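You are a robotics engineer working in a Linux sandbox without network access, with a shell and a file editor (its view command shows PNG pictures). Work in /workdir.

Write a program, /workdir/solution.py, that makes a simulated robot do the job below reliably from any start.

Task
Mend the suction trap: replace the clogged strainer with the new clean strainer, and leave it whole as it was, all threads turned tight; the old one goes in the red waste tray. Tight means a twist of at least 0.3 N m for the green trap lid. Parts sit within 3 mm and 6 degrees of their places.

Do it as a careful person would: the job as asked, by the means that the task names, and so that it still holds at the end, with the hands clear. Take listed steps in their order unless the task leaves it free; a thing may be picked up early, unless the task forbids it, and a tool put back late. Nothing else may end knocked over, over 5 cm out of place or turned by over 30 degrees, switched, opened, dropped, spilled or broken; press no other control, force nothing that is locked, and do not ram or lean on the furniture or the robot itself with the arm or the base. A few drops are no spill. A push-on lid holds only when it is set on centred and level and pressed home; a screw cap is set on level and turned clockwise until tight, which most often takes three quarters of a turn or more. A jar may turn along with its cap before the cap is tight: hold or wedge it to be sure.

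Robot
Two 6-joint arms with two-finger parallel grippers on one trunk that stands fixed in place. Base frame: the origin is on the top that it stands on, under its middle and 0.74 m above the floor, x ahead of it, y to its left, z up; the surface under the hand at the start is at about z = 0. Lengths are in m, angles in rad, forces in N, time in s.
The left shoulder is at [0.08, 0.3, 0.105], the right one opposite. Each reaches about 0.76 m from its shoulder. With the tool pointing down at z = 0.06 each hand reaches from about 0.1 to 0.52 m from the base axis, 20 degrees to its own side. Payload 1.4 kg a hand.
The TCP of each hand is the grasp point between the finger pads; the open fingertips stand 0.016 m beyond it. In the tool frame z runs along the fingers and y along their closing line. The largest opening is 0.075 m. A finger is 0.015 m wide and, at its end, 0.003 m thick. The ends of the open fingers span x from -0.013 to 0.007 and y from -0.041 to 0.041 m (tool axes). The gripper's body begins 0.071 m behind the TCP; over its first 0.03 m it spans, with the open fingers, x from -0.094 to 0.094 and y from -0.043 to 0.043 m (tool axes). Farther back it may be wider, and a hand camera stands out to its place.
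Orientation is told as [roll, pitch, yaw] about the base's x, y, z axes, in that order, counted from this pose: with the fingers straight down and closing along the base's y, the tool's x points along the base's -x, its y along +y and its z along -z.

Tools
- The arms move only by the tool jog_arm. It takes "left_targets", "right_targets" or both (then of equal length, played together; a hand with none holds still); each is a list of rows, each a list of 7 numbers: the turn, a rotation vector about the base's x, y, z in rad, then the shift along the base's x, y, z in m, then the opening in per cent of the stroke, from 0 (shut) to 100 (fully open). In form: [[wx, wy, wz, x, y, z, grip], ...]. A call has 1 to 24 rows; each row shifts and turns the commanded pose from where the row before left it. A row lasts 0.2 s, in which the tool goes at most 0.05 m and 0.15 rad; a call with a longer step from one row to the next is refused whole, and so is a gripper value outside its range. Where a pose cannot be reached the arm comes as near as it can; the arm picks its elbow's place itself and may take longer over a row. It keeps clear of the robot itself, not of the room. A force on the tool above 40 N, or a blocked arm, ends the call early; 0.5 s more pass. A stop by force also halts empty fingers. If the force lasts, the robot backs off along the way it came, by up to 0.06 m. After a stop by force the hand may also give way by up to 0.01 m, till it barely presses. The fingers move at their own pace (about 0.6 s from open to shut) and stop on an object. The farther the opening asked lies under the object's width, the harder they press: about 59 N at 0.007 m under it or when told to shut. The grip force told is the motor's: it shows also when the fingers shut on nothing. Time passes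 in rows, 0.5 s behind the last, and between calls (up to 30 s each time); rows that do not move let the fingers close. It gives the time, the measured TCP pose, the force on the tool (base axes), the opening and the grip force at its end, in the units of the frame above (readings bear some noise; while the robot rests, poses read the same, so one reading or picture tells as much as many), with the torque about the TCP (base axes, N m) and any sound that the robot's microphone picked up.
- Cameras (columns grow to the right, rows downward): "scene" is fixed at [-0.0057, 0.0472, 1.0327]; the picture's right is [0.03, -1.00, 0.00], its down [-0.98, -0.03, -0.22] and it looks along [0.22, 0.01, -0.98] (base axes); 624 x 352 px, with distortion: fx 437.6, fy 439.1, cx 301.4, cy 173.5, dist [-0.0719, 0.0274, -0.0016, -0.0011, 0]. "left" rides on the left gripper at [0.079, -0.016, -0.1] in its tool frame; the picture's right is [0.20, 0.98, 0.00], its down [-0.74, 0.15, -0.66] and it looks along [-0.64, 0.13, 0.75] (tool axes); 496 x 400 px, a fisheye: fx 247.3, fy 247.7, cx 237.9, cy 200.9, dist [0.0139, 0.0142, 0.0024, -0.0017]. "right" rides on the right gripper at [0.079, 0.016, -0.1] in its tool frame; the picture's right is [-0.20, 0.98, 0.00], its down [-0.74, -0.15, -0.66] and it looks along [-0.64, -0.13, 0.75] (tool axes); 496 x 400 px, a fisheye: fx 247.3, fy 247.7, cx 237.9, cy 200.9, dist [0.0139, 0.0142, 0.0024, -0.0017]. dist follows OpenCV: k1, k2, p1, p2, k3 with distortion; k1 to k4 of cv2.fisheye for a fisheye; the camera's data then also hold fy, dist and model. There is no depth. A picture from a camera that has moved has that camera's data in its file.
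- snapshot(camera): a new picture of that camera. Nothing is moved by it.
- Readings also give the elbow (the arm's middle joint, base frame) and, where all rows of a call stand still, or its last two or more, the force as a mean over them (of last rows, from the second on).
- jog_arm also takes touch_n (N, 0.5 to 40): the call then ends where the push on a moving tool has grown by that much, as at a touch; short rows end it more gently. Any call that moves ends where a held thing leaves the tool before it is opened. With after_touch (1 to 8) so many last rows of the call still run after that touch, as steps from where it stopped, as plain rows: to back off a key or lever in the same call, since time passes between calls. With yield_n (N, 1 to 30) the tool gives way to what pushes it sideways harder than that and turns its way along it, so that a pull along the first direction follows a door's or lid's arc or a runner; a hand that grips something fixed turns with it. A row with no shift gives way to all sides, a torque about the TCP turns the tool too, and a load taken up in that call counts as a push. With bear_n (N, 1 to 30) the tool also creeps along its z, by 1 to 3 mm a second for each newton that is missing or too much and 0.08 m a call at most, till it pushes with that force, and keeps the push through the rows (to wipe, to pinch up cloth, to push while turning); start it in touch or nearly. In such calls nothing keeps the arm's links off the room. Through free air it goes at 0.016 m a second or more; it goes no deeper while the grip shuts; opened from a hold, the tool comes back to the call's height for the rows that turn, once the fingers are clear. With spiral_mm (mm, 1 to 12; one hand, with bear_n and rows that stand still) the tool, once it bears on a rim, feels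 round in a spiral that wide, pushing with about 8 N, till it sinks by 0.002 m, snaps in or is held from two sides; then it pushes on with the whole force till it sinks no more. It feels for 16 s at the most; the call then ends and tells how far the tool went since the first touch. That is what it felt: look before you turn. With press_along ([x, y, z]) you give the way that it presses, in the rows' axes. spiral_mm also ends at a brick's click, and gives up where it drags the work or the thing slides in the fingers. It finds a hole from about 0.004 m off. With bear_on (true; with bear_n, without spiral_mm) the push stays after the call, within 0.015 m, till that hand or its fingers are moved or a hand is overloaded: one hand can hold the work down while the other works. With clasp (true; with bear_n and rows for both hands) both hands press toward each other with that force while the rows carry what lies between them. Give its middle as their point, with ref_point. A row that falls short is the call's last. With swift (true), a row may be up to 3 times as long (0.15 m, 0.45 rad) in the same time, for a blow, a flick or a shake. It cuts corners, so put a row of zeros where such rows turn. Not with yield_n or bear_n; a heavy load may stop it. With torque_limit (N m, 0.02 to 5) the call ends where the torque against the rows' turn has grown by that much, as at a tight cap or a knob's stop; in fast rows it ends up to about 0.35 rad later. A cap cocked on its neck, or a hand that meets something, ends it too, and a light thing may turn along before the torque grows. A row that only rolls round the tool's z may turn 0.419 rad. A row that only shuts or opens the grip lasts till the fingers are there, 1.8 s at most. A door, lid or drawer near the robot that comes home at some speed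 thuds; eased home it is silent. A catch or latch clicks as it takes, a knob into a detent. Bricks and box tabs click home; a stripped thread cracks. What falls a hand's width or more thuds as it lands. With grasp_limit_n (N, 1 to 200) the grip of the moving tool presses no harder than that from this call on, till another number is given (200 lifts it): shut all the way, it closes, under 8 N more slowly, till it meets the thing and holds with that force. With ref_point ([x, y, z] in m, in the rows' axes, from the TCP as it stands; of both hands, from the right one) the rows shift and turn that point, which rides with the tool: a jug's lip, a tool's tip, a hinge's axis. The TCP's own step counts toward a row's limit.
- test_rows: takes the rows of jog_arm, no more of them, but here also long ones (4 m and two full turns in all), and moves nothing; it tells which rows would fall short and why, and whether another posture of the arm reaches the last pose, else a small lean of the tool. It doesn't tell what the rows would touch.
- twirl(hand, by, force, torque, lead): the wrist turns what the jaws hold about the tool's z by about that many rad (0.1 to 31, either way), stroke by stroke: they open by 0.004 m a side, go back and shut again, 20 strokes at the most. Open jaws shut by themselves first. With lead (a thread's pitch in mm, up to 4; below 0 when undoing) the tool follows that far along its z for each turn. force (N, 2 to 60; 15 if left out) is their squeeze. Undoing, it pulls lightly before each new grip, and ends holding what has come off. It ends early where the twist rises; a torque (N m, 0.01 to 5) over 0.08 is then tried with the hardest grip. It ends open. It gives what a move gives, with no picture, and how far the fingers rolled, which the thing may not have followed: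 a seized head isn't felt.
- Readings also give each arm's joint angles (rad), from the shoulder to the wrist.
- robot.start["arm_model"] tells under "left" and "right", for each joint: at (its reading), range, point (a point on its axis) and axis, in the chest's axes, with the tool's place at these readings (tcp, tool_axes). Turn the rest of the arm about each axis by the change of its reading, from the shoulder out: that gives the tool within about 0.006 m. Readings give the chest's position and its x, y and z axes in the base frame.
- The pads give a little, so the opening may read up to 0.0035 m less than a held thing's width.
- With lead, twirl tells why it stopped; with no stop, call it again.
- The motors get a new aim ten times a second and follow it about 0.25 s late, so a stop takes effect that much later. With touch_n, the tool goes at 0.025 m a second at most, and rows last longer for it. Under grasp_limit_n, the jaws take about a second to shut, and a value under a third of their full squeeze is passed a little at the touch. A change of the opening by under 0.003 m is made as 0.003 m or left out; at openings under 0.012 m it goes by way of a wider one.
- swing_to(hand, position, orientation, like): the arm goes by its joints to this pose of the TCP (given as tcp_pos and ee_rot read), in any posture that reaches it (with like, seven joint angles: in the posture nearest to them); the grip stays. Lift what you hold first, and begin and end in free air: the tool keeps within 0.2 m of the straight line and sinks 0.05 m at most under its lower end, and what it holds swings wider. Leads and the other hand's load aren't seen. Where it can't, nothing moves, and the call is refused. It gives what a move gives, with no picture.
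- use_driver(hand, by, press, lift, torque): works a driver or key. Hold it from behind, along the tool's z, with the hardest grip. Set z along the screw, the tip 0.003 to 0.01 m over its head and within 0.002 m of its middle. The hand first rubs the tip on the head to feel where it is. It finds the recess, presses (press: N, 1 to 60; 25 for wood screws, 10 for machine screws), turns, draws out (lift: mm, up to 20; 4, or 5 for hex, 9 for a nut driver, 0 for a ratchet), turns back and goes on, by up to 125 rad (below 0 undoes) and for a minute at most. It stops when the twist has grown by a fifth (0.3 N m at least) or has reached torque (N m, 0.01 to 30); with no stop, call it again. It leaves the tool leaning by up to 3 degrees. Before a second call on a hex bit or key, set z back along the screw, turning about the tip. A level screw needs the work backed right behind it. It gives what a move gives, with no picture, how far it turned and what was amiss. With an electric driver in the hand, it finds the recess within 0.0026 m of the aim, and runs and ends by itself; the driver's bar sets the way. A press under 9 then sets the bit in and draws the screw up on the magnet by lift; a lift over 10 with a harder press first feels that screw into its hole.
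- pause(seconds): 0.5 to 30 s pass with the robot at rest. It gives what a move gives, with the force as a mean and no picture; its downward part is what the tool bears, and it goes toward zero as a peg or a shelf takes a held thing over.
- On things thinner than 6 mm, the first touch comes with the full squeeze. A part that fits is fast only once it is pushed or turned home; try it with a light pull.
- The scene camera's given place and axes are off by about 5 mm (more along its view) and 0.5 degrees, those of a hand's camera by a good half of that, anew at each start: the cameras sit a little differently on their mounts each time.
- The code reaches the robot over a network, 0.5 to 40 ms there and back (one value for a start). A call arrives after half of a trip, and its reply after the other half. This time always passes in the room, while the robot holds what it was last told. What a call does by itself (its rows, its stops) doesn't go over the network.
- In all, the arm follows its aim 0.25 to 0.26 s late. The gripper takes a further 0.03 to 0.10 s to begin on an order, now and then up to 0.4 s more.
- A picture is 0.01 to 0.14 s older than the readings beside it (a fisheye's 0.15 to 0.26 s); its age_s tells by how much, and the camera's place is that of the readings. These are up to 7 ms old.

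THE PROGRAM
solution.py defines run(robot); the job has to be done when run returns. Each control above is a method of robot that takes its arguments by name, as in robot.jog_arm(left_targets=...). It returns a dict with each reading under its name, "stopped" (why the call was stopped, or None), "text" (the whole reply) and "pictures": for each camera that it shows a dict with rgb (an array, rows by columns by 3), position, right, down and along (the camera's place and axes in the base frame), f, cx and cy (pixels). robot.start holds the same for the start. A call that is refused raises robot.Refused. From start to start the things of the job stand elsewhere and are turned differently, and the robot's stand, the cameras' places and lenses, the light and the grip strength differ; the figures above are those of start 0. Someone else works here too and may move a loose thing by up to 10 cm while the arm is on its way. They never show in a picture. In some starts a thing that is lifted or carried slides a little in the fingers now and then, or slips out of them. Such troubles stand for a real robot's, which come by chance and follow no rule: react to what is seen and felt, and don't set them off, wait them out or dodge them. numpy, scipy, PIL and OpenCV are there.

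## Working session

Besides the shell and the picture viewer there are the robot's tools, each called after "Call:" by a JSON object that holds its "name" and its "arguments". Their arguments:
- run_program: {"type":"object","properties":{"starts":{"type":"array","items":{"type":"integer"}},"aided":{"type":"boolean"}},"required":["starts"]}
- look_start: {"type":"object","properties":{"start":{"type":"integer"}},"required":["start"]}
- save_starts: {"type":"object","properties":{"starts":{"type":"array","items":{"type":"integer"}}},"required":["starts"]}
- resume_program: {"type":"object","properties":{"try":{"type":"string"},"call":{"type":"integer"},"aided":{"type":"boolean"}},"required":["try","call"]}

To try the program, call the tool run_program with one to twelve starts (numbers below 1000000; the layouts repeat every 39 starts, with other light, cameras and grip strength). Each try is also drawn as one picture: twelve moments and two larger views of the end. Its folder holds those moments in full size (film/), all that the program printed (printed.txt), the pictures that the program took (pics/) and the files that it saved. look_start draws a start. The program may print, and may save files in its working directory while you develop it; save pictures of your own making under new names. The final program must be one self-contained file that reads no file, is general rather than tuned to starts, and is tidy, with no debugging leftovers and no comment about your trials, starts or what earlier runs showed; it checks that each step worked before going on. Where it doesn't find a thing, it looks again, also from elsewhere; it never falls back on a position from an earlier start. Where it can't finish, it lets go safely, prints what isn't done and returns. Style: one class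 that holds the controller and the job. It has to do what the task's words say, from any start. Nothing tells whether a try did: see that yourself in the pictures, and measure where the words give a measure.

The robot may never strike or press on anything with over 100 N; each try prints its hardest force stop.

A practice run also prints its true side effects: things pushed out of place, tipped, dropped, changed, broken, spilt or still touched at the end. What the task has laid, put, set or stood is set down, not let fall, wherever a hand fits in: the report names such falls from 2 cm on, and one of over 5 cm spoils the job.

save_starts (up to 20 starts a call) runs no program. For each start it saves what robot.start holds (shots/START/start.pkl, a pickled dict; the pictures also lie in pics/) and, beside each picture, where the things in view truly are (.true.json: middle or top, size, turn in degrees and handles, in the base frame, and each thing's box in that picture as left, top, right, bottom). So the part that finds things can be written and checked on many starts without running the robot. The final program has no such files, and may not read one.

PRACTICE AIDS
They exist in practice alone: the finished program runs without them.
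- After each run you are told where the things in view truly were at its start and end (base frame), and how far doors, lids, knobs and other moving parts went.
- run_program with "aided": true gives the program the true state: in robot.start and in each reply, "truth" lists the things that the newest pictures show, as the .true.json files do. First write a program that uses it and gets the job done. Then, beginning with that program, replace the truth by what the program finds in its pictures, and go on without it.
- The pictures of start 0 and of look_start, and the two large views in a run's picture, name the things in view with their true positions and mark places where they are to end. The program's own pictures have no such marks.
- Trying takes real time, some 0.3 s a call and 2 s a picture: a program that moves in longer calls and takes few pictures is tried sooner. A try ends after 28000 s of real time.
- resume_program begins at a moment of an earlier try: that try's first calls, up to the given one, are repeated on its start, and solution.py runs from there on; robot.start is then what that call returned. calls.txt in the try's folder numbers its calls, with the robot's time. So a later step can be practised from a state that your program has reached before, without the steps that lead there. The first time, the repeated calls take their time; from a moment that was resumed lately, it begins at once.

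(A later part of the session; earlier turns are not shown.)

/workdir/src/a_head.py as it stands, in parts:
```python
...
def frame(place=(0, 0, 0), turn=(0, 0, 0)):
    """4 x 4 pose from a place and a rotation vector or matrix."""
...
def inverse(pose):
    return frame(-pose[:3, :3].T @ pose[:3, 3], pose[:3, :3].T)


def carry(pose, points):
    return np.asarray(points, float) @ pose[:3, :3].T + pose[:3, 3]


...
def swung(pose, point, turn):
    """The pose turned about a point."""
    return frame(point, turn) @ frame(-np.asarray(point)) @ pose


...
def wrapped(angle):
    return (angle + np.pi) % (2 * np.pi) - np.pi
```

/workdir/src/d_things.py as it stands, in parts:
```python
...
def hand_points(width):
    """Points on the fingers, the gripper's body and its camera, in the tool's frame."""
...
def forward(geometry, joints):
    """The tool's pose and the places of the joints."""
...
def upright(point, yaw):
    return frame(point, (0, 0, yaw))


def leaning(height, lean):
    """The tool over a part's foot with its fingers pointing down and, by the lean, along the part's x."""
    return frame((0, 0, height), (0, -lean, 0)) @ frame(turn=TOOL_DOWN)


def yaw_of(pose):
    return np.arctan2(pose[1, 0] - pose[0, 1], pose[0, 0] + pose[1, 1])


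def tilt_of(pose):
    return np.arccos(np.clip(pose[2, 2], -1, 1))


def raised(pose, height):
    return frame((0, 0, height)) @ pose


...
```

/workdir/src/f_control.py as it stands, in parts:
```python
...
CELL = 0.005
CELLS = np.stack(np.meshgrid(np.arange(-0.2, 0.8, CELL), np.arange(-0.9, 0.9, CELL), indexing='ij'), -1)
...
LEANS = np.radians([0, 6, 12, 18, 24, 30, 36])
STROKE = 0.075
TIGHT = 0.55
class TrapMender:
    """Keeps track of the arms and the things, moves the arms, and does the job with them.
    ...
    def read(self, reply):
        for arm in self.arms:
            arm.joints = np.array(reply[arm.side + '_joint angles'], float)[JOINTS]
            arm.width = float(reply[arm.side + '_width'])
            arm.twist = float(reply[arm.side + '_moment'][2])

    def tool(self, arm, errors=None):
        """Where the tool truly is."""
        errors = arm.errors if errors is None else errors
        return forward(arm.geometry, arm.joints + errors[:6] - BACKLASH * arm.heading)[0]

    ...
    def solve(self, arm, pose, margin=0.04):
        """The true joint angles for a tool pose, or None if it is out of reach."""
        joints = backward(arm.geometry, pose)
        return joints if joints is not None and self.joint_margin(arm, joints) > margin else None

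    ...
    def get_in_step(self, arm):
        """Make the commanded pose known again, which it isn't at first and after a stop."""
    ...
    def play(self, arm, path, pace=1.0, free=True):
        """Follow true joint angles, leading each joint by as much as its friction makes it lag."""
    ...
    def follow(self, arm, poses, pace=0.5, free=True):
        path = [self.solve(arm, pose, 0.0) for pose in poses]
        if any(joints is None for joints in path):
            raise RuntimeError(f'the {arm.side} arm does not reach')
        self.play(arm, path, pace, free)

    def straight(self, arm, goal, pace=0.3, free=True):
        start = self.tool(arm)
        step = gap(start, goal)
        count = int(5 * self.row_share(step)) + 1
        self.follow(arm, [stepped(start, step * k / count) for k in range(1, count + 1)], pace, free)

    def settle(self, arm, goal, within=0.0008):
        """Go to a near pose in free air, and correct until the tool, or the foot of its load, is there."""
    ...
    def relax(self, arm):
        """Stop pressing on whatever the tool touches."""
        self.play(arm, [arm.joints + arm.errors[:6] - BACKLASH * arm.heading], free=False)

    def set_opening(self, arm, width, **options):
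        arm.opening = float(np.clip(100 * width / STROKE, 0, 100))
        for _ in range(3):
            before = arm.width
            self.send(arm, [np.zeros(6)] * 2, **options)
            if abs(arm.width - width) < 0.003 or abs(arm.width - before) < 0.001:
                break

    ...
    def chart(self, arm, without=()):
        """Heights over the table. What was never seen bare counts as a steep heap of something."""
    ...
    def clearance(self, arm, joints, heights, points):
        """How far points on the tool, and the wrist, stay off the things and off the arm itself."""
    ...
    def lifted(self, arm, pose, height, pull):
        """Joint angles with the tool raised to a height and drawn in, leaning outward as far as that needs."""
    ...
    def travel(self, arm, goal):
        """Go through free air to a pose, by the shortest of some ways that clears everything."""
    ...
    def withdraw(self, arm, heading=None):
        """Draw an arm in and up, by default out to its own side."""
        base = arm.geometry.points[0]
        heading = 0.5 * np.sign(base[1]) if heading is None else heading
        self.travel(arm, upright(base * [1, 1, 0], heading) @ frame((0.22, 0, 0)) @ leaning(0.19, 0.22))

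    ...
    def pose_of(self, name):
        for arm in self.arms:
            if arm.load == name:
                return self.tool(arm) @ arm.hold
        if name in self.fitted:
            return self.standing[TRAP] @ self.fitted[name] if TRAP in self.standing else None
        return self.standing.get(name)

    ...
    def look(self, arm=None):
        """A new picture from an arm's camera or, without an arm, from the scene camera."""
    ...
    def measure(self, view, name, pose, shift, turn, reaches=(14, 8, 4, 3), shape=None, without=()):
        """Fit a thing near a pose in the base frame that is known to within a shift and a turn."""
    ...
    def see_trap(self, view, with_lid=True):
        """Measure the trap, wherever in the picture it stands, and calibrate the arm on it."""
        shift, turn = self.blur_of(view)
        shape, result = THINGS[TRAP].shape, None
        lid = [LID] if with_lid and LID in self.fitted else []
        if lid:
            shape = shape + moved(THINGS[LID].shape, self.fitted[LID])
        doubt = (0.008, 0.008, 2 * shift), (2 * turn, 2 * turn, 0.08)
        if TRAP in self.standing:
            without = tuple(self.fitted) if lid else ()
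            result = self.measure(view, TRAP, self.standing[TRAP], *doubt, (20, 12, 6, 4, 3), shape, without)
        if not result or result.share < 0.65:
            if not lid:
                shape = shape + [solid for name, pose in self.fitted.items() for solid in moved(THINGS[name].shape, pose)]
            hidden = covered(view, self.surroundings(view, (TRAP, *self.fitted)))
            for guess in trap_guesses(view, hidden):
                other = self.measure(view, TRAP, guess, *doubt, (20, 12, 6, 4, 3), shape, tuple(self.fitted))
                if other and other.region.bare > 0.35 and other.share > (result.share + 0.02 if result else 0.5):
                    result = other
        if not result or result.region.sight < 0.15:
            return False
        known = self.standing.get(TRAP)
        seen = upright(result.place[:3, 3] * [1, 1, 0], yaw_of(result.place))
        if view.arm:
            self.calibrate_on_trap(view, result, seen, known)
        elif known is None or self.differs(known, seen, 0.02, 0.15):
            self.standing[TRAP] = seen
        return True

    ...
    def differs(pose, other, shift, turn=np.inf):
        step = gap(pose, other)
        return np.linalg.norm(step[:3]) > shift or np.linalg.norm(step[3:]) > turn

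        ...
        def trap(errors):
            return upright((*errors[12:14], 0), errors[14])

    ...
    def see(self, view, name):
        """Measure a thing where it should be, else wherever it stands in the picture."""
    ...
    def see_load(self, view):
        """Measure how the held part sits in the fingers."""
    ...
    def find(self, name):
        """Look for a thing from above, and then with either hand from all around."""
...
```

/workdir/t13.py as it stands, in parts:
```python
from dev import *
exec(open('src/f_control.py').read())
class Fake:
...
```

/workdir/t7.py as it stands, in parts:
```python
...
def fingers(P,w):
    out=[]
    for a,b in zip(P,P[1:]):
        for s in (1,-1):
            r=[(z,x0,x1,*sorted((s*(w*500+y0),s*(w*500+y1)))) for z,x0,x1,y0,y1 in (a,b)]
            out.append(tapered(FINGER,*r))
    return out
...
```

View /workdir/viz/m.png

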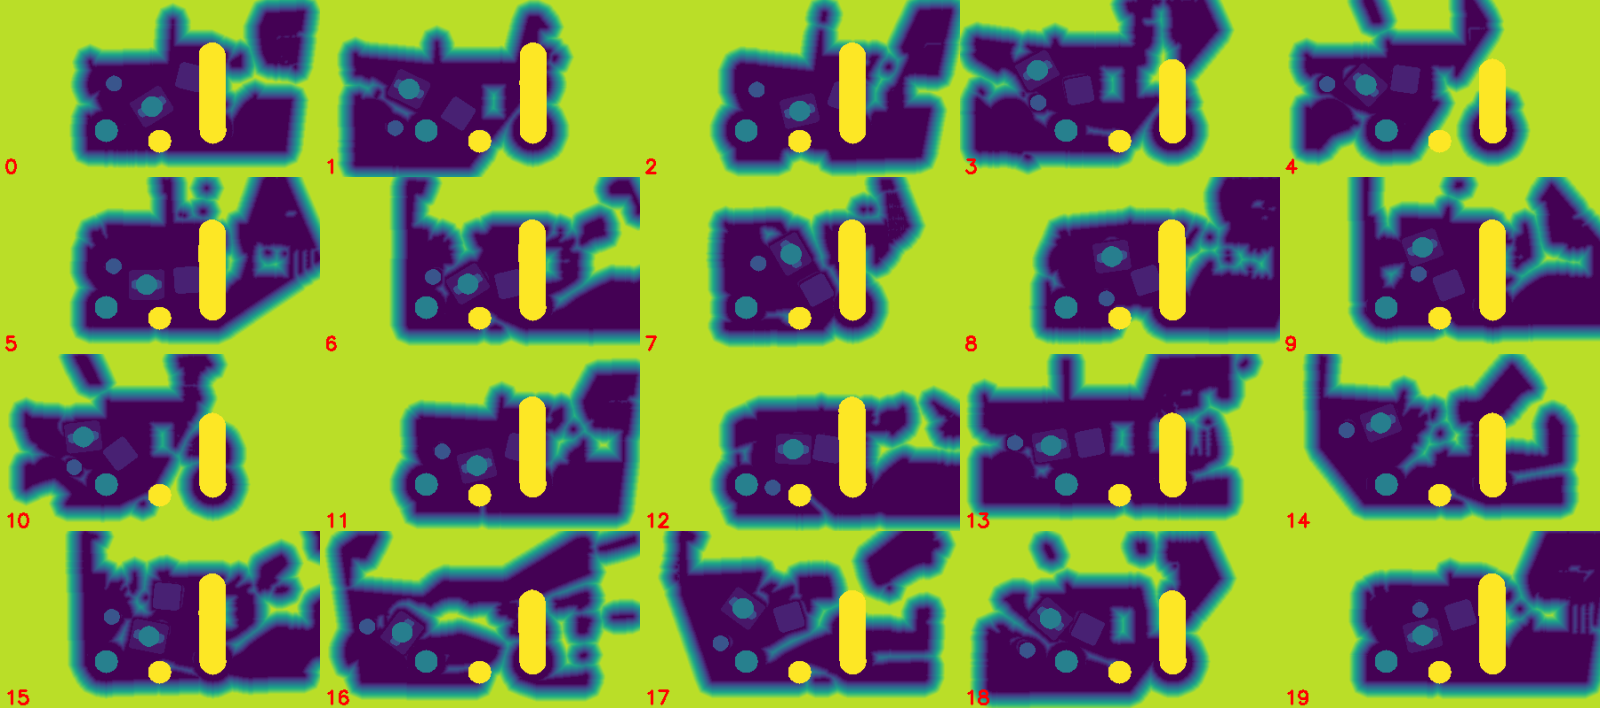

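```bash
cd /workdir && python3 - <<'E'
p='src/f_control.py'; s=open(p).read()
s=s.replace('''            result = self.measure(view, TRAP, self.standing[TRAP], *doubt, (20, 12, 6, 4, 3), shape, without)
''','''            for half in (0,) if view.arm and view.arm.calibrated else (0, np.pi):
                guess = self.standing[TRAP] @ frame(turn=(0, 0, half))
                other = self.measure(view, TRAP, guess, *doubt, (24, 14, 8, 4, 3), shape, without)
                if other and (not result or other.share > result.share):
                    result = other
''')
s=s.replace('''        if not result or result.region.sight < 0.15:
''','''        if not result or result.region.sight < (0.15 if view.arm and view.arm.calibrated else 0.45):
''')
open(p,'w').write(s)
E
cat > src/g_job.py <<'E'

    # ------------------------------------------------------------ planning a move

    def target(self, name, kind):
        """Where a part's foot is to be set in the trap or in the tray."""
        height = THINGS[name].seat + THREAD_LENGTH * (name == LID) if kind == TRAP else 0.004
        return self.standing[kind][:3, 3] * [1, 1, 0] + height * UP

    def parking_spots(self, name, near):
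        """Roomy spots of bare table for a part, the best first."""
        bare = self.seen_bare & (self.chart(self.arms[0], (name,)) < 0.001)
        room = CELL * cv2.distanceTransform(bare.astype(np.uint8), cv2.DIST_L2, 5) - THINGS[name].radius
        reach = np.min([np.linalg.norm(CELLS - arm.geometry.points[0, :2], axis=2) for arm in self.arms], 0)
        cost = np.linalg.norm(CELLS - near[:2], axis=2) + 5 * np.maximum(0.04 - room, 0) + 2 * np.maximum(0.2 - reach, 0)
        cost[(room < 0.003) | (reach > 0.46) | (CELLS[..., 0] < 0.03)] = np.inf
        spots = []
        while len(spots) < 10 and np.isfinite(cost.min()):
            cell = np.unravel_index(cost.argmin(), cost.shape)
            spots.append((np.r_[CELLS[cell], 0], 4 * cost[cell]))
            cost[np.linalg.norm(CELLS - CELLS[cell], axis=2) < 0.05] = np.inf
        return spots

    def stances(self, name, kind, points):
        """For each of some points, the best stance of each arm with each lean of the tool."""
        part, table = THINGS[name], [{} for _ in points]
        for number, arm in enumerate(self.arms):
            site = self.site(arm, name, kind, points[0])
            for row, point in zip(table, points):
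                site.point = point
                for lean in LEANS:
                    row[number, lean] = self.stance(arm, inverse(leaning(part.grip, lean)), site, part.handle + 0.026)
        return table

    def plan_move(self, name, kind):
        """Choose the arm and the grip that bring a part to a place, or else to a spot on its way there."""
        origin = self.pose_of(name)[:3, 3]
        source = self.stances(name, TRAP if name in self.fitted else TABLE, [origin])[0]

        def cheapest(here, there):
            costs = {key: here[key].cost + there[key].cost + key[1] + 1.5 * key[0] for key in here}
            key = min(costs, key=costs.get)
            return Record(cost=costs[key], arm=self.arms[key[0]], lean=key[1], stance=here[key])

        plans, near, last = [], origin, None
        if kind != TABLE:
            point = self.target(name, kind)
            last = self.stances(name, kind, [point])[0]
            plans.append(Record(**vars(cheapest(source, last)), kind=kind, point=point))
            near = (origin + point) / 2
        spots = self.parking_spots(name, near) if not plans or plans[0].cost > 3 else []
        if spots:
            for (point, cost), there in zip(spots, self.stances(name, TABLE, [point for point, _ in spots])):
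                plans.append(Record(**vars(cheapest(source, there)), kind=TABLE, point=point))
                plans[-1].cost += cost + (cheapest(there, last).cost if last else 0)
        best = min(plans, key=lambda plan: plan.cost, default=None)
        if not best or not np.isfinite(best.cost):
            raise RuntimeError(f'there is no way to bring the {name} to the {kind}')
        return best

    # ------------------------------------------------------------ taking and leaving parts

    def grip_pose(self, name, yaw, lean):
        return upright(carry(self.pose_of(name), THINGS[name].grip * UP), yaw) @ leaning(0, lean)

    def hover(self, name):
        """How far over its grip the tool has to be for the fingertips to clear a part."""
        return THINGS[name].height - THINGS[name].grip + 0.038

    def close_in(self, arm, name, yaw, lean):
        """Bring the open fingers around a part's handle, looking at it from above and again from there."""
        self.set_opening(arm, THINGS[name].handle + 0.026)
        planned = self.grip_pose(name, yaw, lean)
        self.travel(arm, raised(planned, self.hover(name)))
        if not self.see(self.look(arm), name):
            raise RuntimeError(f'the {name} is not where it was')
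        pose = self.grip_pose(name, yaw, lean)
        if self.differs(planned, pose, 0.03):
            raise RuntimeError(f'the {name} has moved')
        self.settle(arm, raised(pose, self.hover(name) - 0.012), 0.002)
        self.straight(arm, raised(pose, 0.002))
        self.centre_on(arm, name, yaw, lean)

    def centre_on(self, arm, name, yaw, lean):
        planned = self.grip_pose(name, yaw, lean)
        if not self.see(self.look(arm), name) or self.differs(planned, self.grip_pose(name, yaw, lean), 0.01):
            raise RuntimeError(f'the {name} is not between the fingers')
        self.settle(arm, self.grip_pose(name, yaw, lean))

    def squeeze(self, arm, name):
        self.set_opening(arm, 0, grasp_limit_n=THINGS[name].squeeze)
        if abs(arm.width - THINGS[name].handle + 0.001) > 0.005:
            raise RuntimeError(f'the fingers have missed the {name}')

    def let_go(self, arm, name):
        self.relax(arm)
        self.set_opening(arm, THINGS[name].handle + 0.022)

    def take(self, name, plan):
        """Grip a part, lift it clear, and see how it sits in the fingers."""
        arm, part, in_trap = plan.arm, THINGS[name], name in self.fitted
        self.close_in(arm, name, plan.stance.yaw, plan.lean)
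        self.squeeze(arm, name)
        foot, start = self.pose_of(name)[:3, 3], self.tool(arm)
        hold = inverse(start) @ upright(foot, yaw_of(start @ frame(turn=TOOL_DOWN)))
        hold[1, 3] -= carry(hold, part.grip * UP)[1]
        if in_trap:
            self.straight(arm, raised(start, 0.011), free=False)
            if self.tool(arm)[2, 3] < start[2, 3] + 0.006:
                self.straight(arm, start, free=False)
                self.let_go(arm, name)
                raise RuntimeError(f'the {name} is still fast')
        arm.load, arm.hold = name, hold
        self.fitted.pop(name, None)
        self.standing.pop(name, None)
        self.straight(arm, raised(start, part.entry - foot[2] + 0.012 if in_trap else 0.03), free=False)
        if not self.see_load(self.look(arm)):
            raise RuntimeError(f'the {name} is not in the fingers')

    def sink(self, arm, low, height):
        """Lower the load to a height over its place, and tell how far above that it has stayed."""
        self.straight(arm, raised(low, height), free=False)
        return carry(self.tool(arm), arm.hold[:3, 3])[2] - carry(low, arm.hold[:3, 3])[2] - height

    def insert(self, arm, low):
        """Lower the load into the trap step by step; where it catches, try a little to one side."""
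        name, part = arm.load, THINGS[arm.load]
        entry = part.entry - carry(low, arm.hold[:3, 3])[2]
        angles = np.arange(12) * 2.4
        for aside in [np.zeros(3), *(np.c_[np.cos(angles), np.sin(angles), 0 * angles].T * np.linspace(0.001, 0.003, 12)).T]:
            self.settle(arm, frame(aside) @ raised(low, entry + 0.004), 0.0006)
            if self.sink(arm, frame(aside) @ low, entry - 0.008) < 0.004:
                break
            self.straight(arm, raised(low, entry + 0.005), free=False)
        else:
            raise RuntimeError(f'the {name} does not go in')
        for height in np.linspace(entry - 0.008, 0, int(entry / 0.014) + 2)[1:]:
            if self.sink(arm, low, height) > 0.006:
                raise RuntimeError(f'the {name} has caught on its way in')
        self.sink(arm, low, -0.004)

    def leave(self, arm, kind, point):
        """Carry the load to a place, set it down there, and look at it."""
        name = arm.load
        site = self.site(arm, name, kind, point)
        stance = self.stance(arm, arm.hold, site, arm.width)
        if not np.isfinite(stance.cost):
            raise RuntimeError(f'the {name} cannot be set down as it is held')
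        self.travel(arm, raised(stance.pose, site.rise))
        low = stance.pose
        for _ in range(3):
            view = self.look(arm)
            if not self.see_load(view):
                raise RuntimeError(f'the {name} is not in the fingers')
            if kind != TABLE:
                if not self.see(view, kind):
                    raise RuntimeError(f'the {kind} is not where it was')
                point = self.target(name, kind)
            low, before = upright(point, stance.yaw) @ inverse(arm.hold), low
            if self.differs(stance.pose, low, 0.03):
                raise RuntimeError(f'the {kind} has moved')
            if not self.differs(before, low, 0.0015 if kind == TRAP else 0.01, 0.02 if kind == TRAP else 0.1):
                break
            self.settle(arm, raised(low, site.rise - 0.006), 0.0015)
        if kind == TRAP:
            self.insert(arm, low)
        else:
            self.straight(arm, raised(low, 0.006))
            for depth in (0.005, 0.009, 0.013):
                if self.sink(arm, low, -depth) > 0.003:
                    break
        pose = self.pose_of(name)
        self.let_go(arm, name)
        arm.load = None
        if kind == TRAP:
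            self.fitted[name] = inverse(self.standing[TRAP]) @ upright(pose[:3, 3], 0)
        else:
            self.standing[name] = upright(pose[:3, 3], 0)
        self.straight(arm, raised(self.tool(arm), self.hover(name)))
        if not self.see(self.look(arm), name):
            raise RuntimeError(f'the {name} is not where it was set down')

    def is_at(self, name, kind):
        if name in self.fitted:
            pose = self.fitted[name]
            return kind == TRAP and pose[2, 3] < self.target(name, TRAP)[2] + 0.004 and tilt_of(pose) < 0.1
        if name not in self.standing:
            return False
        if kind == TRAY:
            return np.all(np.abs(carry(inverse(self.standing[TRAY]), self.standing[name][:3, 3])) < [0.032, 0.032, 0.012])
        return kind == TABLE

    def move(self, name, kind):
        """Bring a part to the trap, the tray or a free spot on the table."""
        for _ in range(8):
            if self.is_at(name, kind):
                return
            try:
                plan = self.plan_move(name, kind)
                self.take(name, plan)
                self.leave(plan.arm, plan.kind, plan.point)
            except RuntimeError as setback:
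                print(f'Trying again: {setback}.')
                raise
        raise RuntimeError(f'the {name} could not be brought to the {kind}')

    # ------------------------------------------------------------ the thread

    def plan_stroke(self):
        """The arm, the lean and the range of yaws for the longest turn of the lid in one grip."""
        part, best = THINGS[LID], None
        points = hand_points(part.handle + 0.026)
        points = points[points[:, 2] < -0.02]
        for number, arm in enumerate(self.arms):
            site = self.site(arm, LID, TRAP, self.standing[TRAP][:3, 3] + part.seat * UP)
            radial = np.arctan2(*(site.point - arm.geometry.points[0])[1::-1])
            yaws = radial + np.radians(np.arange(-100, 101, 10))
            for lean in LEANS[:5]:
                fine = []
                for yaw in yaws:
                    low = upright(site.point, yaw) @ leaning(part.grip, lean)
                    joints = [self.solve(arm, raised(low, height), 0.07) for height in (-0.004, 0.016)]
                    fine.append(all(j is not None and self.clearance(arm, j, site.heights, points) > 0.015 for j in joints))
                ends = np.flatnonzero(np.diff(np.r_[0, fine, 0])).reshape(-1, 2)
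                for first, after in ends:
                    score = min(yaws[after - 1] - yaws[first], 2.6) - 3 * lean - number
                    if not best or score > best.score:
                        best = Record(score=score, arm=arm, lean=lean, low=yaws[first], high=yaws[after - 1])
        if not best or best.high - best.low < 0.5:
            raise RuntimeError('there is no room to turn the lid')
        return best

    def helix(self, start, first, last, press=0.0):
        """Tool poses that turn the gripped lid along its thread, counter-clockwise for positive angles."""
        centre = self.standing[TRAP][:3, 3]
        return [raised(swung(start, centre, angle * UP), angle * THREAD_LEAD - press)
                for angle in np.linspace(first, last, int(abs(last - first) / 0.05) + 2)[1:]]

    def go_to_lid(self, stroke, yaw):
        """Bring the open fingers around the lid's knob and to the yaw where a stroke begins."""
        arm = stroke.arm
        if self.differs(self.tool(arm), self.grip_pose(LID, 0, 0), 0.012):
            site = self.site(arm, LID, TRAP, self.pose_of(LID)[:3, 3])
            stance = self.stance(arm, inverse(leaning(THINGS[LID].grip, stroke.lean)), site, STROKE)
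            self.close_in(arm, LID, np.clip(getattr(stance, 'yaw', yaw), stroke.low, stroke.high), stroke.lean)
        if not arm.in_step:
            self.get_in_step(arm)
        now = yaw + wrapped(yaw_of(self.tool(arm) @ frame(turn=TOOL_DOWN)) - (stroke.low + stroke.high) / 2) \
            + (stroke.low + stroke.high) / 2 - yaw
        self.straight(arm, raised(self.grip_pose(LID, now, stroke.lean), 0.007))
        self.follow(arm, [raised(self.grip_pose(LID, angle, stroke.lean), 0.007)
                          for angle in np.linspace(now, yaw, int(abs(yaw - now) / 0.05) + 2)], 1.0)
        self.centre_on(arm, LID, yaw, stroke.lean)

    def turned_since(self, arm, start):
        return wrapped(yaw_of(self.tool(arm) @ inverse(start)))

    def unscrew(self):
        """Turn the lid counter-clockwise over the length of its thread."""
        stroke, left = self.plan_stroke(), THREAD_LENGTH / THREAD_LEAD + 0.6
        arm = stroke.arm
        while left > 0.1:
            angle = min(stroke.high - stroke.low, left)
            self.go_to_lid(stroke, (stroke.low + stroke.high - angle) / 2)
            self.squeeze(arm, LID)
            start = self.tool(arm)
            self.follow(arm, self.helix(start, 0, angle), 0.7, free=False)
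            angle += wrapped(self.turned_since(arm, start) - angle)
            left -= angle
            self.fitted[LID][2, 3] = min(self.fitted[LID][2, 3] + angle * THREAD_LEAD, self.target(LID, TRAP)[2])
            self.let_go(arm, LID)
        self.straight(arm, raised(self.tool(arm), 0.008))

    def screw_on(self):
        """Turn the lid clockwise, a little at a time, until it resists with the wanted twist."""
        stroke, total = self.plan_stroke(), 0.0
        arm = stroke.arm
        while total < 2 * THREAD_LENGTH / THREAD_LEAD:
            self.go_to_lid(stroke, stroke.high)
            self.squeeze(arm, LID)
            start, angle, tight = self.tool(arm), 0.0, False
            while angle < stroke.high - stroke.low - 0.1 and not tight:
                step = 0.12 if arm.twist < 0.25 else 0.03
                self.follow(arm, self.helix(start, -angle, -angle - step, 0.003), free=False)
                angle += step
                tight = arm.twist > TIGHT
            angle += wrapped(-self.turned_since(arm, start) - angle)
            total += angle
            self.fitted[LID][2, 3] = max(self.fitted[LID][2, 3] - angle * THREAD_LEAD, THINGS[LID].seat)
            self.let_go(arm, LID)
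            if tight:
                return
        raise RuntimeError('the lid does not come tight')

    # ------------------------------------------------------------ the job

    def survey(self):
        """Find the trap, the clean strainer and the tray, and calibrate the working arm on the trap."""
        for arm in (None, *self.arms):
            view = self.look(arm)
            for name in (TRAP, CLEAN, TRAY):
                if name not in self.standing:
                    self.see(view, name)
        for arm in self.arms:
            self.get_in_step(arm)
            self.play(arm, [self.lifted(arm, self.tool(arm), 0.165, 0.01)])
            self.withdraw(arm)
        self.look()
        for name in (TRAP, CLEAN, TRAY):
            if name not in self.standing:
                self.find(name)
        arm = self.plan_stroke().arm
        for turn in (0, -0.8, 0.8):
            point = self.standing[TRAP][:3, 3]
            yaw = np.arctan2(*(point - arm.geometry.points[0])[1::-1]) + turn
            joints = self.lifted(arm, upright(point, yaw) @ frame((-0.03, 0, 0)) @ leaning(0.18, 0.1), 0.18, 0)
            if joints is not None and self.clearance(arm, joints, self.chart(arm), hand_points(STROKE)) > 0.015:
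                self.travel(arm, forward(arm.geometry, joints)[0])
                self.see_trap(self.look(arm))

    def mend(self):
        self.survey()
        self.unscrew()
        self.move(LID, TABLE)
        self.move(BAFFLE, TABLE)
        self.move(OLD, TRAY)
        self.move(CLEAN, TRAP)
        self.move(BAFFLE, TRAP)
        self.move(LID, TRAP)
        self.screw_on()
        for arm in self.arms:
            self.straight(arm, raised(self.tool(arm), 0.008))
            self.withdraw(arm)


def run(robot):
    TrapMender(robot).mend()
E
cat > devwrap.py <<'E'


# ---- practice-only instrumentation
import pickle as _pk, time as _tm, traceback as _tb, copy as _cp
_LOG=[]; _ST=Record(truth={},clock=0,calls=0,depth=0,m=None,pics=0,reply=None)
_TN={TRAP:'suction trap',TRAY:'red waste tray',LID:'green trap lid',BAFFLE:'blue baffle',OLD:'clogged strainer',CLEAN:'clean strainer'}
def _v(x,k=1000,n=1): return '['+' '.join(f'{k*a:.{n}f}' for a in np.ravel(x))+']'
def _log(*a): _LOG.append(f'{_ST.calls:4d} {_ST.clock:6.1f} '+' '*_ST.depth+' '.join(str(x) for x in a))
class _Spy:
    def __init__(s,r): s._r=r; s.start=r.start; s.Refused=r.Refused
    def __getattr__(s,n):
        def f(**k):
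            _ST.calls+=1
            try: o=getattr(s._r,n)(**k)
            except s.Refused as e: _log('REFUSED',n,str(e)[:200]); raise
            if n=='snapshot':
                _ST.truth={t['name']:t for t in o.get('truth',[]) if 'centre' in t}; _ST.pics+=1; _log('PIC',k['camera'])
            else:
                _ST.clock=o.get('clock',_ST.clock); _ST.reply=o
                ex=[l for l in o['text'].split('\n') if l and not l.startswith(('left_','right_','chest','clock')) and 'joints allow' not in l]
                if ex or o['stopped']: _log('TEXT',o['stopped'],[e[:160] for e in ex])
            return o
        return f
def _true(name):
    t=_ST.truth.get(_TN[name])
    return None if t is None else np.array(t['centre'])
def _cmp(m,name):
    p=m.pose_of(name); t=_true(name)
    if p is None: return '-'
    c=carry(p,THINGS[name].height/2*UP); out='at '+_v(p[:3,3],1000,0)+f' tilt {np.degrees(tilt_of(p)):.1f}'
    if t is not None:
        out+=' err '+_v(c-t)+f" ttilt {_ST.truth[_TN[name]]['tilt']}"
        if name!=TRAP and _true(TRAP) is not None and TRAP in m.standing: out+=' rel '+_v(c-t-(m.standing[TRAP][:3,3]+.049*UP-_true(TRAP)))
        if name==TRAP: out+=f" yaw {np.degrees(yaw_of(p)):.1f}/{_ST.truth[_TN[name]]['yaw']}"
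    return out
def _force(arm):
    o=_ST.reply; return 'F'+_v(o[arm.side+'_wrist_force'],1,0)+' M'+_v(o[arm.side+'_moment'],1,2) if o else ''
def _wrap(name,after=None,before=None):
    if not hasattr(TrapMender,name): return
    f=getattr(TrapMender,name)
    def g(m,*a,**k):
        _ST.m=m
        if before: _log(name,before(m,*a,**k)); _ST.depth+=1
        try: r=f(m,*a,**k)
        except RuntimeError as e:
            if before: _log('!!',name,e)
            raise
        finally:
            if before: _ST.depth-=1
        if after: _log(name,after(m,r,*a,**k))
        return r
    setattr(TrapMender,name,g)
_names=lambda m,*a,**k:' '.join(x if isinstance(x,str) else getattr(x,'side','') for x in a if isinstance(x,(str,Record)))
for _n in('survey','unscrew','screw_on','move','take','leave','find','insert','recover','withdraw','set_upright'): _wrap(_n,before=_names)
_ex=examine
def examine(*a,**k):
    r=_ex(*a,**k); _ST.fits.append('x' if r is None else f'{r.share:.2f}/{r.region.match:.2f}/{r.region.sight:.2f}'); return r
_ST.fits=[]
def _fits():
    s=' '.join(_ST.fits); _ST.fits=[]; return s
_wrap('see_trap',lambda m,r,v,*a,**k:f'{r} {_fits()} '+_cmp(m,TRAP))
_wrap('see',lambda m,r,v,n:f'{n} {r} {_fits()} '+(_cmp(m,n) if n!=TRAP else ''))
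_wrap('see_load',lambda m,r,v:f'{r} {_fits()} '+_cmp(m,v.arm.load)+' grip '+_v(carry(v.arm.hold,THINGS[v.arm.load].grip*UP))+' axis '+_v(v.arm.hold[:2,2],57.3))
_wrap('settle',lambda m,r,arm,goal,*a:_v(gap(m.tool(arm),goal)))
_wrap('travel',lambda m,r,arm,goal:arm.side+' to '+_v(goal[:3,3],1000,0)+' miss '+_v(gap(m.tool(arm),goal))+' room '+_v(getattr(_ST,'room',0)))
_wrap('sink',lambda m,r,arm,low,h:f'{1000*h:.0f} above {1000*r:.1f} xy '+_v((carry(m.tool(arm),arm.hold[:3,3])-carry(low,arm.hold[:3,3]))[:2])+' '+_force(arm))
_wrap('squeeze',lambda m,r,arm,n:f'{arm.width} '+_force(arm)+' '+str(_ST.reply[arm.side+'_grasp_force']))
_wrap('plan_move',lambda m,r,*a:f'{r.arm.side} lean {np.degrees(r.lean):.0f} cost {r.cost:.2f} {r.kind} '+_v(r.point,1000,0))
_wrap('plan_stroke',lambda m,r,*a:f'{r.arm.side} lean {np.degrees(r.lean):.0f} {r.low:.2f} {r.high:.2f}')
_fo=TrapMender.follow
def _follow(m,arm,poses,pace=0.5,free=True):
    _fo(m,arm,poses,pace,free)
    import sys
    if sys._getframe(1).f_code.co_name not in('straight','go_to_lid'): _log('follow',f'yaw {yaw_of(m.tool(arm)@frame(turn=TOOL_DOWN)):.3f}',_v(gap(m.tool(arm),poses[-1])),_force(arm))
TrapMender.follow=_follow
_cl=TrapMender.play
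def _play(m,arm,path,pace=1.0,free=True):
    import sys
    b=sys._getframe(1).f_locals.get('best')
    if b is not None and hasattr(b,'room'): _ST.room=[b.room[0],b.room.min(),b.room[-1]]
    return _cl(m,arm,path,pace,free)
TrapMender.play=_play
_lk=TrapMender.look
def _look(m,arm=None):
    import os; os.makedirs('st',exist_ok=True)
    _pk.dump({k:v for k,v in vars(m).items() if k!='robot'}|{'seen_bare':np.packbits(m.seen_bare)},open(f'st/{_ST.calls+1}.pkl','wb'))
    return _lk(m,arm)
TrapMender.look=_look
_run=run
def run(robot):
    t=_tm.process_time()
    try: _run(_Spy(robot))
    except BaseException: e=_tb.format_exc(); _log(e); print(e[-300:])
    if _ST.m:
        for a in _ST.m.arms: _log(a.side,'errors',_v(a.errors),'lag',_v(a.lag.T))
    print('calls',_ST.calls,'pics',_ST.pics,'clock',_ST.clock,'cpu %.0f'%(_tm.process_time()-t))
    open('log.txt','w').write('\n'.join(_LOG)+'\n')
E
cat > mk.sh <<'E'
#!/bin/bash
# mk.sh [dev] [extra file]
cd /workdir; cat src/[a-z]_*.py > solution.py
[ "$1" = dev ] && cat $2 devwrap.py </dev/null >> solution.py
python3 -c "import solution" && wc -l solution.py
E
./mk.sh dev
```

```text
1497 solution.py
```

Call:
{"name": "run_program", "arguments": {"starts": [0], "aided": true}}

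```text
start 0: the program ran to its end; ended at 236 s after 130 calls; force stops 0; side effects: sx old is still touched; picture: runs/011_start0/film.png
truly, at the start (base frame, m): suction trap middle [0.194, 0.05, 0.049], turned -58.0 degrees; clean strainer middle [0.321, 0.261, 0.04], turned 38.0 degrees; green trap lid middle [0.194, 0.05, 0.107], turned -58.0 degrees; red waste tray top [0.352, -0.165, 0.004], turned -103.0 degrees; yellow probe middle [0.391, -0.382, 0.019], turned -90.0 degrees; green plugger middle [0.359, -0.382, 0.019], turned -90.0 degrees; blue mirror middle [0.327, -0.387, 0.019], turned -90.0 degrees; instrument rest middle [0.31, -0.368, 0.01], turned -90.0 degrees; black spatula middle [0.295, -0.386, 0.019], turned -90.0 degrees; leaflet middle [0.519, 0.173, 0.133], turned -88.0 degrees; red waste tray middle [0.352, -0.165, 0.014], turned -103.0 degrees; purple burnisher middle [0.263, -0.382, 0.019], turned -90.0 degrees; red scaler middle [0.231, -0.382, 0.019], turned -90.0 degrees; leaflet middle [0.624, -0.28, 0.133], turned -90.0 degrees; large cassette lid middle [0.437, -0.61, 0.125], turned to 112.0 degrees (shut 0.0, open 112.0); large steel cassette middle [0.31, -0.61, 0.018], turned -90.0 degrees
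truly, at the end (base frame, m): suction trap middle [0.194, 0.05, 0.049], turned -58.0 degrees; clean strainer middle [0.321, 0.261, 0.04], turned 38.0 degrees; blue baffle middle [0.102, -0.093, 0.017], turned -89.0 degrees; green trap lid middle [0.347, 0.124, 0.022], turned -177.0 degrees; clogged strainer middle [0.194, 0.047, 0.15], turned -58.0 degrees; red waste tray top [0.352, -0.165, 0.004], turned -103.0 degrees; purple burnisher middle [0.263, -0.382, 0.019], turned -90.0 degrees; red scaler middle [0.231, -0.382, 0.019], turned -90.0 degrees; black spatula middle [0.295, -0.386, 0.019], turned -90.0 degrees; blue mirror middle [0.327, -0.387, 0.019], turned -90.0 degrees; instrument rest middle [0.31, -0.368, 0.01], turned -90.0 degrees; green plugger middle [0.359, -0.382, 0.019], turned -90.0 degrees; yellow probe middle [0.391, -0.382, 0.019], turned -90.0 degrees; large steel cassette middle [0.31, -0.61, 0.018], turned -90.0 degrees; large cassette lid middle [0.437, -0.61, 0.125], turned to 112.0 degrees (shut 0.0, open 112.0); red waste tray middle [0.352, -0.165, 0.014], turned -103.0 degrees
truly, parts that move: large cassette lid turns from 0 (shut) to 112 (open) degrees: 112 at the start, 112 to 112 on the way, 112 at the end
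Trying again: the clogged strainer cannot be set down as it is held.
~^^^^^^^^^^^^^^^^^^^^^^^^^^^^^^^^^
  File "solution.py", line 1444, in g
    try: r=f(m,*a,**k)
           ~^^^^^^^^^^
  File "solution.py", line 1211, in leave
    raise RuntimeError(f'the {name} cannot be set down as it is held')
RuntimeError: the clogged strainer cannot be set down as it is held

calls 130 pics 25 clock 235.9 cpu 10
```

```bash
cd /workdir && wc -l src/* && cut -c1-190 runs/011_start0/log.txt | grep -v PIC | head -120
```

```text
   58 src/a_head.py
   90 src/b_shapes.py
  173 src/c_pictures.py
  252 src/d_things.py
  491 src/f_control.py
  336 src/g_job.py
 1400 total
   0    0.0 survey 
   1    0.0  see_trap True 0.89/0.81/1.00 0.97/0.82/1.00 x x x x at [195 43 0] tilt 0.0 err [1.1 -7.4 0.0] ttilt 0 yaw -57.9/-58.0
   1    0.0  see suction trap True  
   1    0.0  see clean strainer True 0.78/0.94/1.00 x at [325 256 -0] tilt 0.0 err [4.4 -5.1 -0.5] ttilt 0 rel [3.2 2.3 -0.5]
   1    0.0  see waste tray True 0.90/0.94/1.00 x 0.90/0.94/1.00 at [361 -175 -0] tilt 0.0 err [9.3 -10.4 0.0] ttilt 0 rel [8.2 -3.1 0.0]
   5    3.7  withdraw left
   6    6.6   travel left to [253 405 190] miss [0.8 0.1 2.7 2.2 -11.8 3.3] room [86.3 -6.1 -6.1]
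   8    8.7  withdraw right
   9   13.3   travel right to [253 -406 190] miss [1.0 1.8 5.4 -3.0 -14.8 -0.2] room [85.4 7.8 7.8]
  10   13.3  plan_stroke left lean 0 -2.83 0.66
  11   19.1  travel left to [181 69 180] miss [2.5 0.2 1.7 -2.3 -13.9 -14.6] room [33.5 33.5 35.5]
  12   19.1  see_trap True 0.93/0.87/1.00 0.88/0.86/1.00 at [190 50 0] tilt 0.0 err [-4.4 0.5 0.0] ttilt 0 yaw -58.2/-58.0
  13   23.0  travel left to [199 79 180] miss [0.1 -0.3 1.0 -4.6 1.9 1.9] room [32.3 32.3 35.5]
  14   23.0  see_trap True 0.79/0.90/1.00 at [190 50 0] tilt 0.0 err [-4.2 -0.4 0.0] ttilt 0 yaw -58.1/-58.0
  16   29.4  travel left to [161 58 180] miss [-0.8 0.5 0.1 -3.2 1.2 17.9] room [35.0 35.0 35.5]
  17   29.4  see_trap True 0.99/0.85/1.00 at [189 50 0] tilt 0.0 err [-4.5 -0.1 0.0] ttilt 0 yaw -58.0/-58.0
  17   29.4 unscrew 
  17   29.4  plan_stroke left lean 0 -2.84 0.65
  19   34.3  travel left to [189 50 166] miss [0.6 -2.1 0.1 -2.3 -4.9 -4.3] room [38.1 22.0 22.0]
  20   34.3  see_trap True 0.98/0.85/1.00 at [188 50 0] tilt 0.0 err [-5.7 -0.0 0.0] ttilt 0 yaw -57.3/-58.0
  20   34.3  see green lid True  at [188 50 85] tilt 0.0 err [-5.7 -0.0 -0.5] ttilt 0 rel [0.0 0.0 -0.5]
  22   36.9  settle [-0.7 0.3 -0.1 2.0 -3.2 -0.3]
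  24   38.6  see_trap True 0.97/0.86/0.98 at [188 50 0] tilt 0.0 err [-5.7 -0.4 -0.0] ttilt 0 yaw -57.3/-58.0
  24   38.6  see green lid True  at [188 50 85] tilt 0.0 err [-5.7 -0.4 -0.5] ttilt 0 rel [0.0 0.0 -0.5]
  26   41.0  settle [-0.5 0.2 -0.1 1.1 -1.0 -3.1]
  30   52.1  see_trap True 0.84/0.95/0.99 at [187 51 0] tilt 0.0 err [-7.2 0.9 0.0] ttilt 0 yaw -57.2/-58.0
  30   52.1  see green lid True  at [187 51 85] tilt 0.0 err [-7.2 0.9 -0.5] ttilt 0 rel [0.0 0.0 -0.5]
  35   57.9  settle [-0.5 0.4 0.6 -1.7 0.9 -1.6]
  37   60.9  squeeze 0.043 F[-1 1 -1] M[0.20 -0.02 0.07] 34.7
  40   76.7  follow yaw 0.659 [-1.1 -2.8 0.8 -4.5 4.9 -0.4] F[4 -4 2] M[0.01 0.08 -0.12]
  47   92.1  see_trap True 0.87/0.94/0.99 at [187 51 0] tilt 0.0 err [-6.7 1.0 0.0] ttilt 0 yaw -57.3/-58.0
  47   92.1  see green lid True  at [187 51 87] tilt 0.0 err [-6.7 1.0 -0.3] ttilt 0 rel [0.0 0.0 -0.3]
  49   94.7  settle [-0.0 -0.3 -0.0 -2.2 1.9 1.4]
  51   97.3  squeeze 0.0428 F[-1 4 0] M[0.03 -0.09 -0.03] 33.8
  54  113.1  follow yaw 0.642 [-0.8 -1.0 1.8 -3.2 -2.4 14.7] F[2 -2 0] M[-0.48 -0.22 -0.09]
  60  127.3  see_trap True 0.82/0.94/0.99 at [187 51 0] tilt 0.0 err [-6.8 1.1 0.0] ttilt 0 yaw -57.4/-58.0
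  60  127.3  see green lid True  at [187 51 89] tilt 0.0 err [-6.8 1.1 -0.1] ttilt 0 rel [0.0 0.0 -0.1]
  62  129.7  settle [0.1 -0.0 0.2 -0.8 2.7 1.9]
  64  132.3  squeeze 0.043 F[0 -1 2] M[0.17 0.00 0.02] 35.2
  67  146.5  follow yaw 0.436 [-1.5 0.3 1.2 -0.9 -3.3 2.8] F[2 -5 0] M[0.03 0.04 -0.05]
  70  150.1 move green lid table
  70  150.1  plan_move left lean 6 cost 0.81 table [340 125 0]
  70  150.1  take green lid 
  73  159.2   travel left to [187 51 172] miss [0.1 0.3 0.5 0.3 -4.3 -10.0] room [5.2 5.2 21.5]
  74  159.2   see_trap True 0.97/0.88/0.98 at [188 51 0] tilt 0.0 err [-6.5 0.9 0.0] ttilt 0 yaw -57.5/-58.0
  74  159.2   see green lid True  at [188 51 91] tilt 0.0 err [-6.5 -0.1 -0.5] ttilt 0 rel [0.0 -1.0 -0.5]
  75  160.6   settle [-0.2 -0.7 -0.4 -8.7 1.2 5.3]
  77  162.3   see_trap True 0.94/0.87/0.97 at [188 51 0] tilt 0.0 err [-6.4 1.0 0.0] ttilt 0 yaw -57.4/-58.0
  77  162.3   see green lid True  at [188 51 91] tilt 0.0 err [-6.4 0.0 -0.5] ttilt 0 rel [0.0 -1.0 -0.5]
  78  163.6   settle [0.6 0.1 0.8 -1.8 -3.7 5.4]
  80  166.4   squeeze 0.0428 F[-0 1 2] M[0.02 0.09 -0.04] 34.8
  83  169.6   see_load True 0.94/0.95/0.93 at [188 50 130] tilt 0.3 err [-6.5 1.1 -0.8] ttilt 0 rel [-0.1 0.1 -0.8] grip [-0.1 0.0 -0.8] axis [-5.7 -0.1]
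  83  169.6  leave left table
  84  173.8   travel left to [340 125 89] miss [-0.5 -2.1 -0.1 -3.7 2.9 0.3] room [23.8 23.3 50.0]
  85  173.8   see_load True 0.98/0.97/0.93 at [341 127 50] tilt 0.2 err [-7.5 2.3 -2.2] ttilt 0 rel [-1.1 1.3 -2.2] grip [-0.0 0.1 -1.0] axis [-5.8 -0.1]
  87  177.6   sink -5 above 2.7 xy [-1.1 1.6] F[1 -1 6] M[0.15 -0.04 0.09]
  88  178.7   sink -9 above 6.4 xy [-0.8 1.6] F[3 -2 10] M[0.29 -0.07 0.02]
  92  183.1   see green lid True 0.96/0.96/1.00 at [339 128 -2] tilt 0.0 err [-8.1 3.8 -2.9] ttilt 0 rel [-1.7 2.8 -2.9]
  92  183.1 move blue baffle table
  92  183.1  plan_move left lean 0 cost 0.76 table [95 -95 0]
  92  183.1  take blue baffle 
  94  188.9   travel left to [188 51 157] miss [1.9 1.5 -1.0 6.7 -5.6 -0.9] room [31.1 22.0 22.0]
  95  188.9   see_trap True 0.94/0.76/0.79 at [188 51 0] tilt 0.0 err [-6.2 1.0 0.0] ttilt 0 yaw -57.5/-58.0
  95  188.9   see blue baffle True 1.00/0.92/0.94 at [188 51 87] tilt 0.6 err [-5.9 0.9 1.9] ttilt 0 rel [0.2 -0.1 1.9]
  96  190.4   settle [-0.2 0.1 -0.2 -2.4 -4.0 6.7]
  98  192.4   see_trap True 0.93/0.78/0.75 at [188 50 0] tilt 0.0 err [-6.0 0.4 0.0] ttilt 0 yaw -57.5/-58.0
  98  192.4   see blue baffle True 0.91/0.89/0.88 at [188 51 87] tilt 0.8 err [-6.4 0.7 2.4] ttilt 0 rel [-0.4 0.3 2.4]
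 101  195.9   settle [-0.0 0.3 0.3 1.9 -2.2 2.4]
 103  199.0   squeeze 0.0221 F[-0 -0 2] M[0.00 -0.10 0.02] 22.0
 106  202.0   see_load True 0.96/0.89/0.87 at [186 50 125] tilt 2.2 err [-8.1 1.6 2.7] ttilt 0 rel [-2.1 1.1 2.7] grip [0.8 -0.2 -0.4] axis [2.5 -0.6]
 106  202.0  leave left table
 107  205.8   travel left to [95 -96 74] miss [-1.7 -0.5 -0.2 2.1 1.9 -2.9] room [25.0 19.0 50.0]
 108  205.8   see_load True 1.00/0.90/0.87 at [97 -95 50] tilt 0.4 err [-7.4 -0.8 5.7] ttilt 3 rel [-1.3 -1.3 5.7] grip [0.5 -0.3 0.0] axis [2.6 -0.8]
 110  209.6   sink -5 above 10.8 xy [-0.9 0.7] F[0 -5 9] M[0.04 -0.09 0.01]
 114  214.1   see blue baffle True 1.00/0.92/1.00 at [95 -92 8] tilt 0.0 err [-7.4 1.3 7.5] ttilt 0 rel [-1.3 0.9 7.5]
 114  214.1 move clogged strainer waste tray
 114  214.1  plan_move left lean 36 cost 0.63 waste tray [361 -175 4]
 114  214.1  take clogged strainer 
 116  219.2   travel left to [188 50 152] miss [1.0 -2.4 -4.0 -4.6 7.7 -4.7] room [30.1 21.8 21.8]
 117  219.2   see_trap True 0.93/0.69/0.45 at [189 51 0] tilt 0.0 err [-5.4 1.3 0.0] ttilt 0 yaw -57.7/-58.0
 117  219.2   see clogged strainer True 0.82/0.83/0.46 at [189 50 36] tilt 1.7 err [-5.7 1.8 0.8] ttilt 0 rel [-0.3 0.5 0.8]
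 120  222.9   settle [0.7 1.5 -0.0 5.0 -3.3 3.6]
 122  224.9   see_trap True 0.86/0.70/0.60 at [189 51 0] tilt 0.0 err [-5.0 1.1 0.0] ttilt 0 yaw -57.4/-58.0
 122  224.9   see clogged strainer True 0.84/0.83/0.22 at [190 49 34] tilt 1.9 err [-5.1 1.4 -1.7] ttilt 0 rel [-0.0 0.3 -1.7]
 125  228.4   settle [0.2 0.5 -0.1 2.4 -0.8 2.3]
 127  231.7   squeeze 0.013 F[1 0 1] M[-0.03 0.01 -0.01] 25.1
 130  235.9   see_load True 0.47/0.73/0.97 0.45/0.73/0.97 x 0.47/0.73/0.97 x 0.47/0.73/0.97 at [189 47 110] tilt 3.4 err [-5.7 2.1 -0.7] ttilt 0 rel [-0.7 1.0 -0.7] grip [1.7 -0.1 -1.6] axis
 130  235.9  leave left waste tray
 130  235.9   !! leave the clogged strainer cannot be set down as it is held
 130  235.9  !! move the clogged strainer cannot be set down as it is held
 130  235.9 Traceback (most recent call last):
  File "solution.py", line 1492, in run
    try: _run(_Spy(robot))
         ~~~~^^^^^^^^^^^^^
  File "solution.py", line 1400, in run
    TrapMender(robot).mend()
    ~~~~~~~~~~~~~~~~~~~~~~^^
  File "solution.py", line 1389, in mend
    self.move(OLD, TRAY)
    ~~~~~~~~~^^^^^^^^^^^
  File "solution.py", line 1444, in g
    try: r=f(m,*a,**k)
           ~^^^^^^^^^^
  File "solution.py", line 1264, in move
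    self.leave(plan.arm, plan.kind, plan.point)
    ~~~~~~~~~~^^^^^^^^^^^^^^^^^^^^^^^^^^^^^^^^^
  File "solution.py", line 1444, in g
    try: r=f(m,*a,**k)
           ~^^^^^^^^^^
  File "solution.py", line 1211, in leave
    raise RuntimeError(f'the {name} cannot be set down as it is held')
RuntimeError: the clogged strainer cannot be set down as it is held

 130  235.9 left errors [-8.3 -3.7 17.6 27.6 10.7 10.5 -2.3 -1.9 0.9 4.9 1.1 0.2 189.0 51.1 -1002.1] lag [-8.0 4.0 5.3 -22.9 -4.5 -11.1 4.7 11.1 13.5 10.3 10.0 8.3]
 130  235.9 right errors [0.0 0.0 0.0 0.0 0.0 0.0 -3.6 -3.8 1.3 0.1 0.4 0.4 0.0 0.0 0.0] lag [4.5 -1.3 -1.6 -1.4 -2.6 5.3 6.1 14.5 10.2 8.0 11.5 8.9]
```

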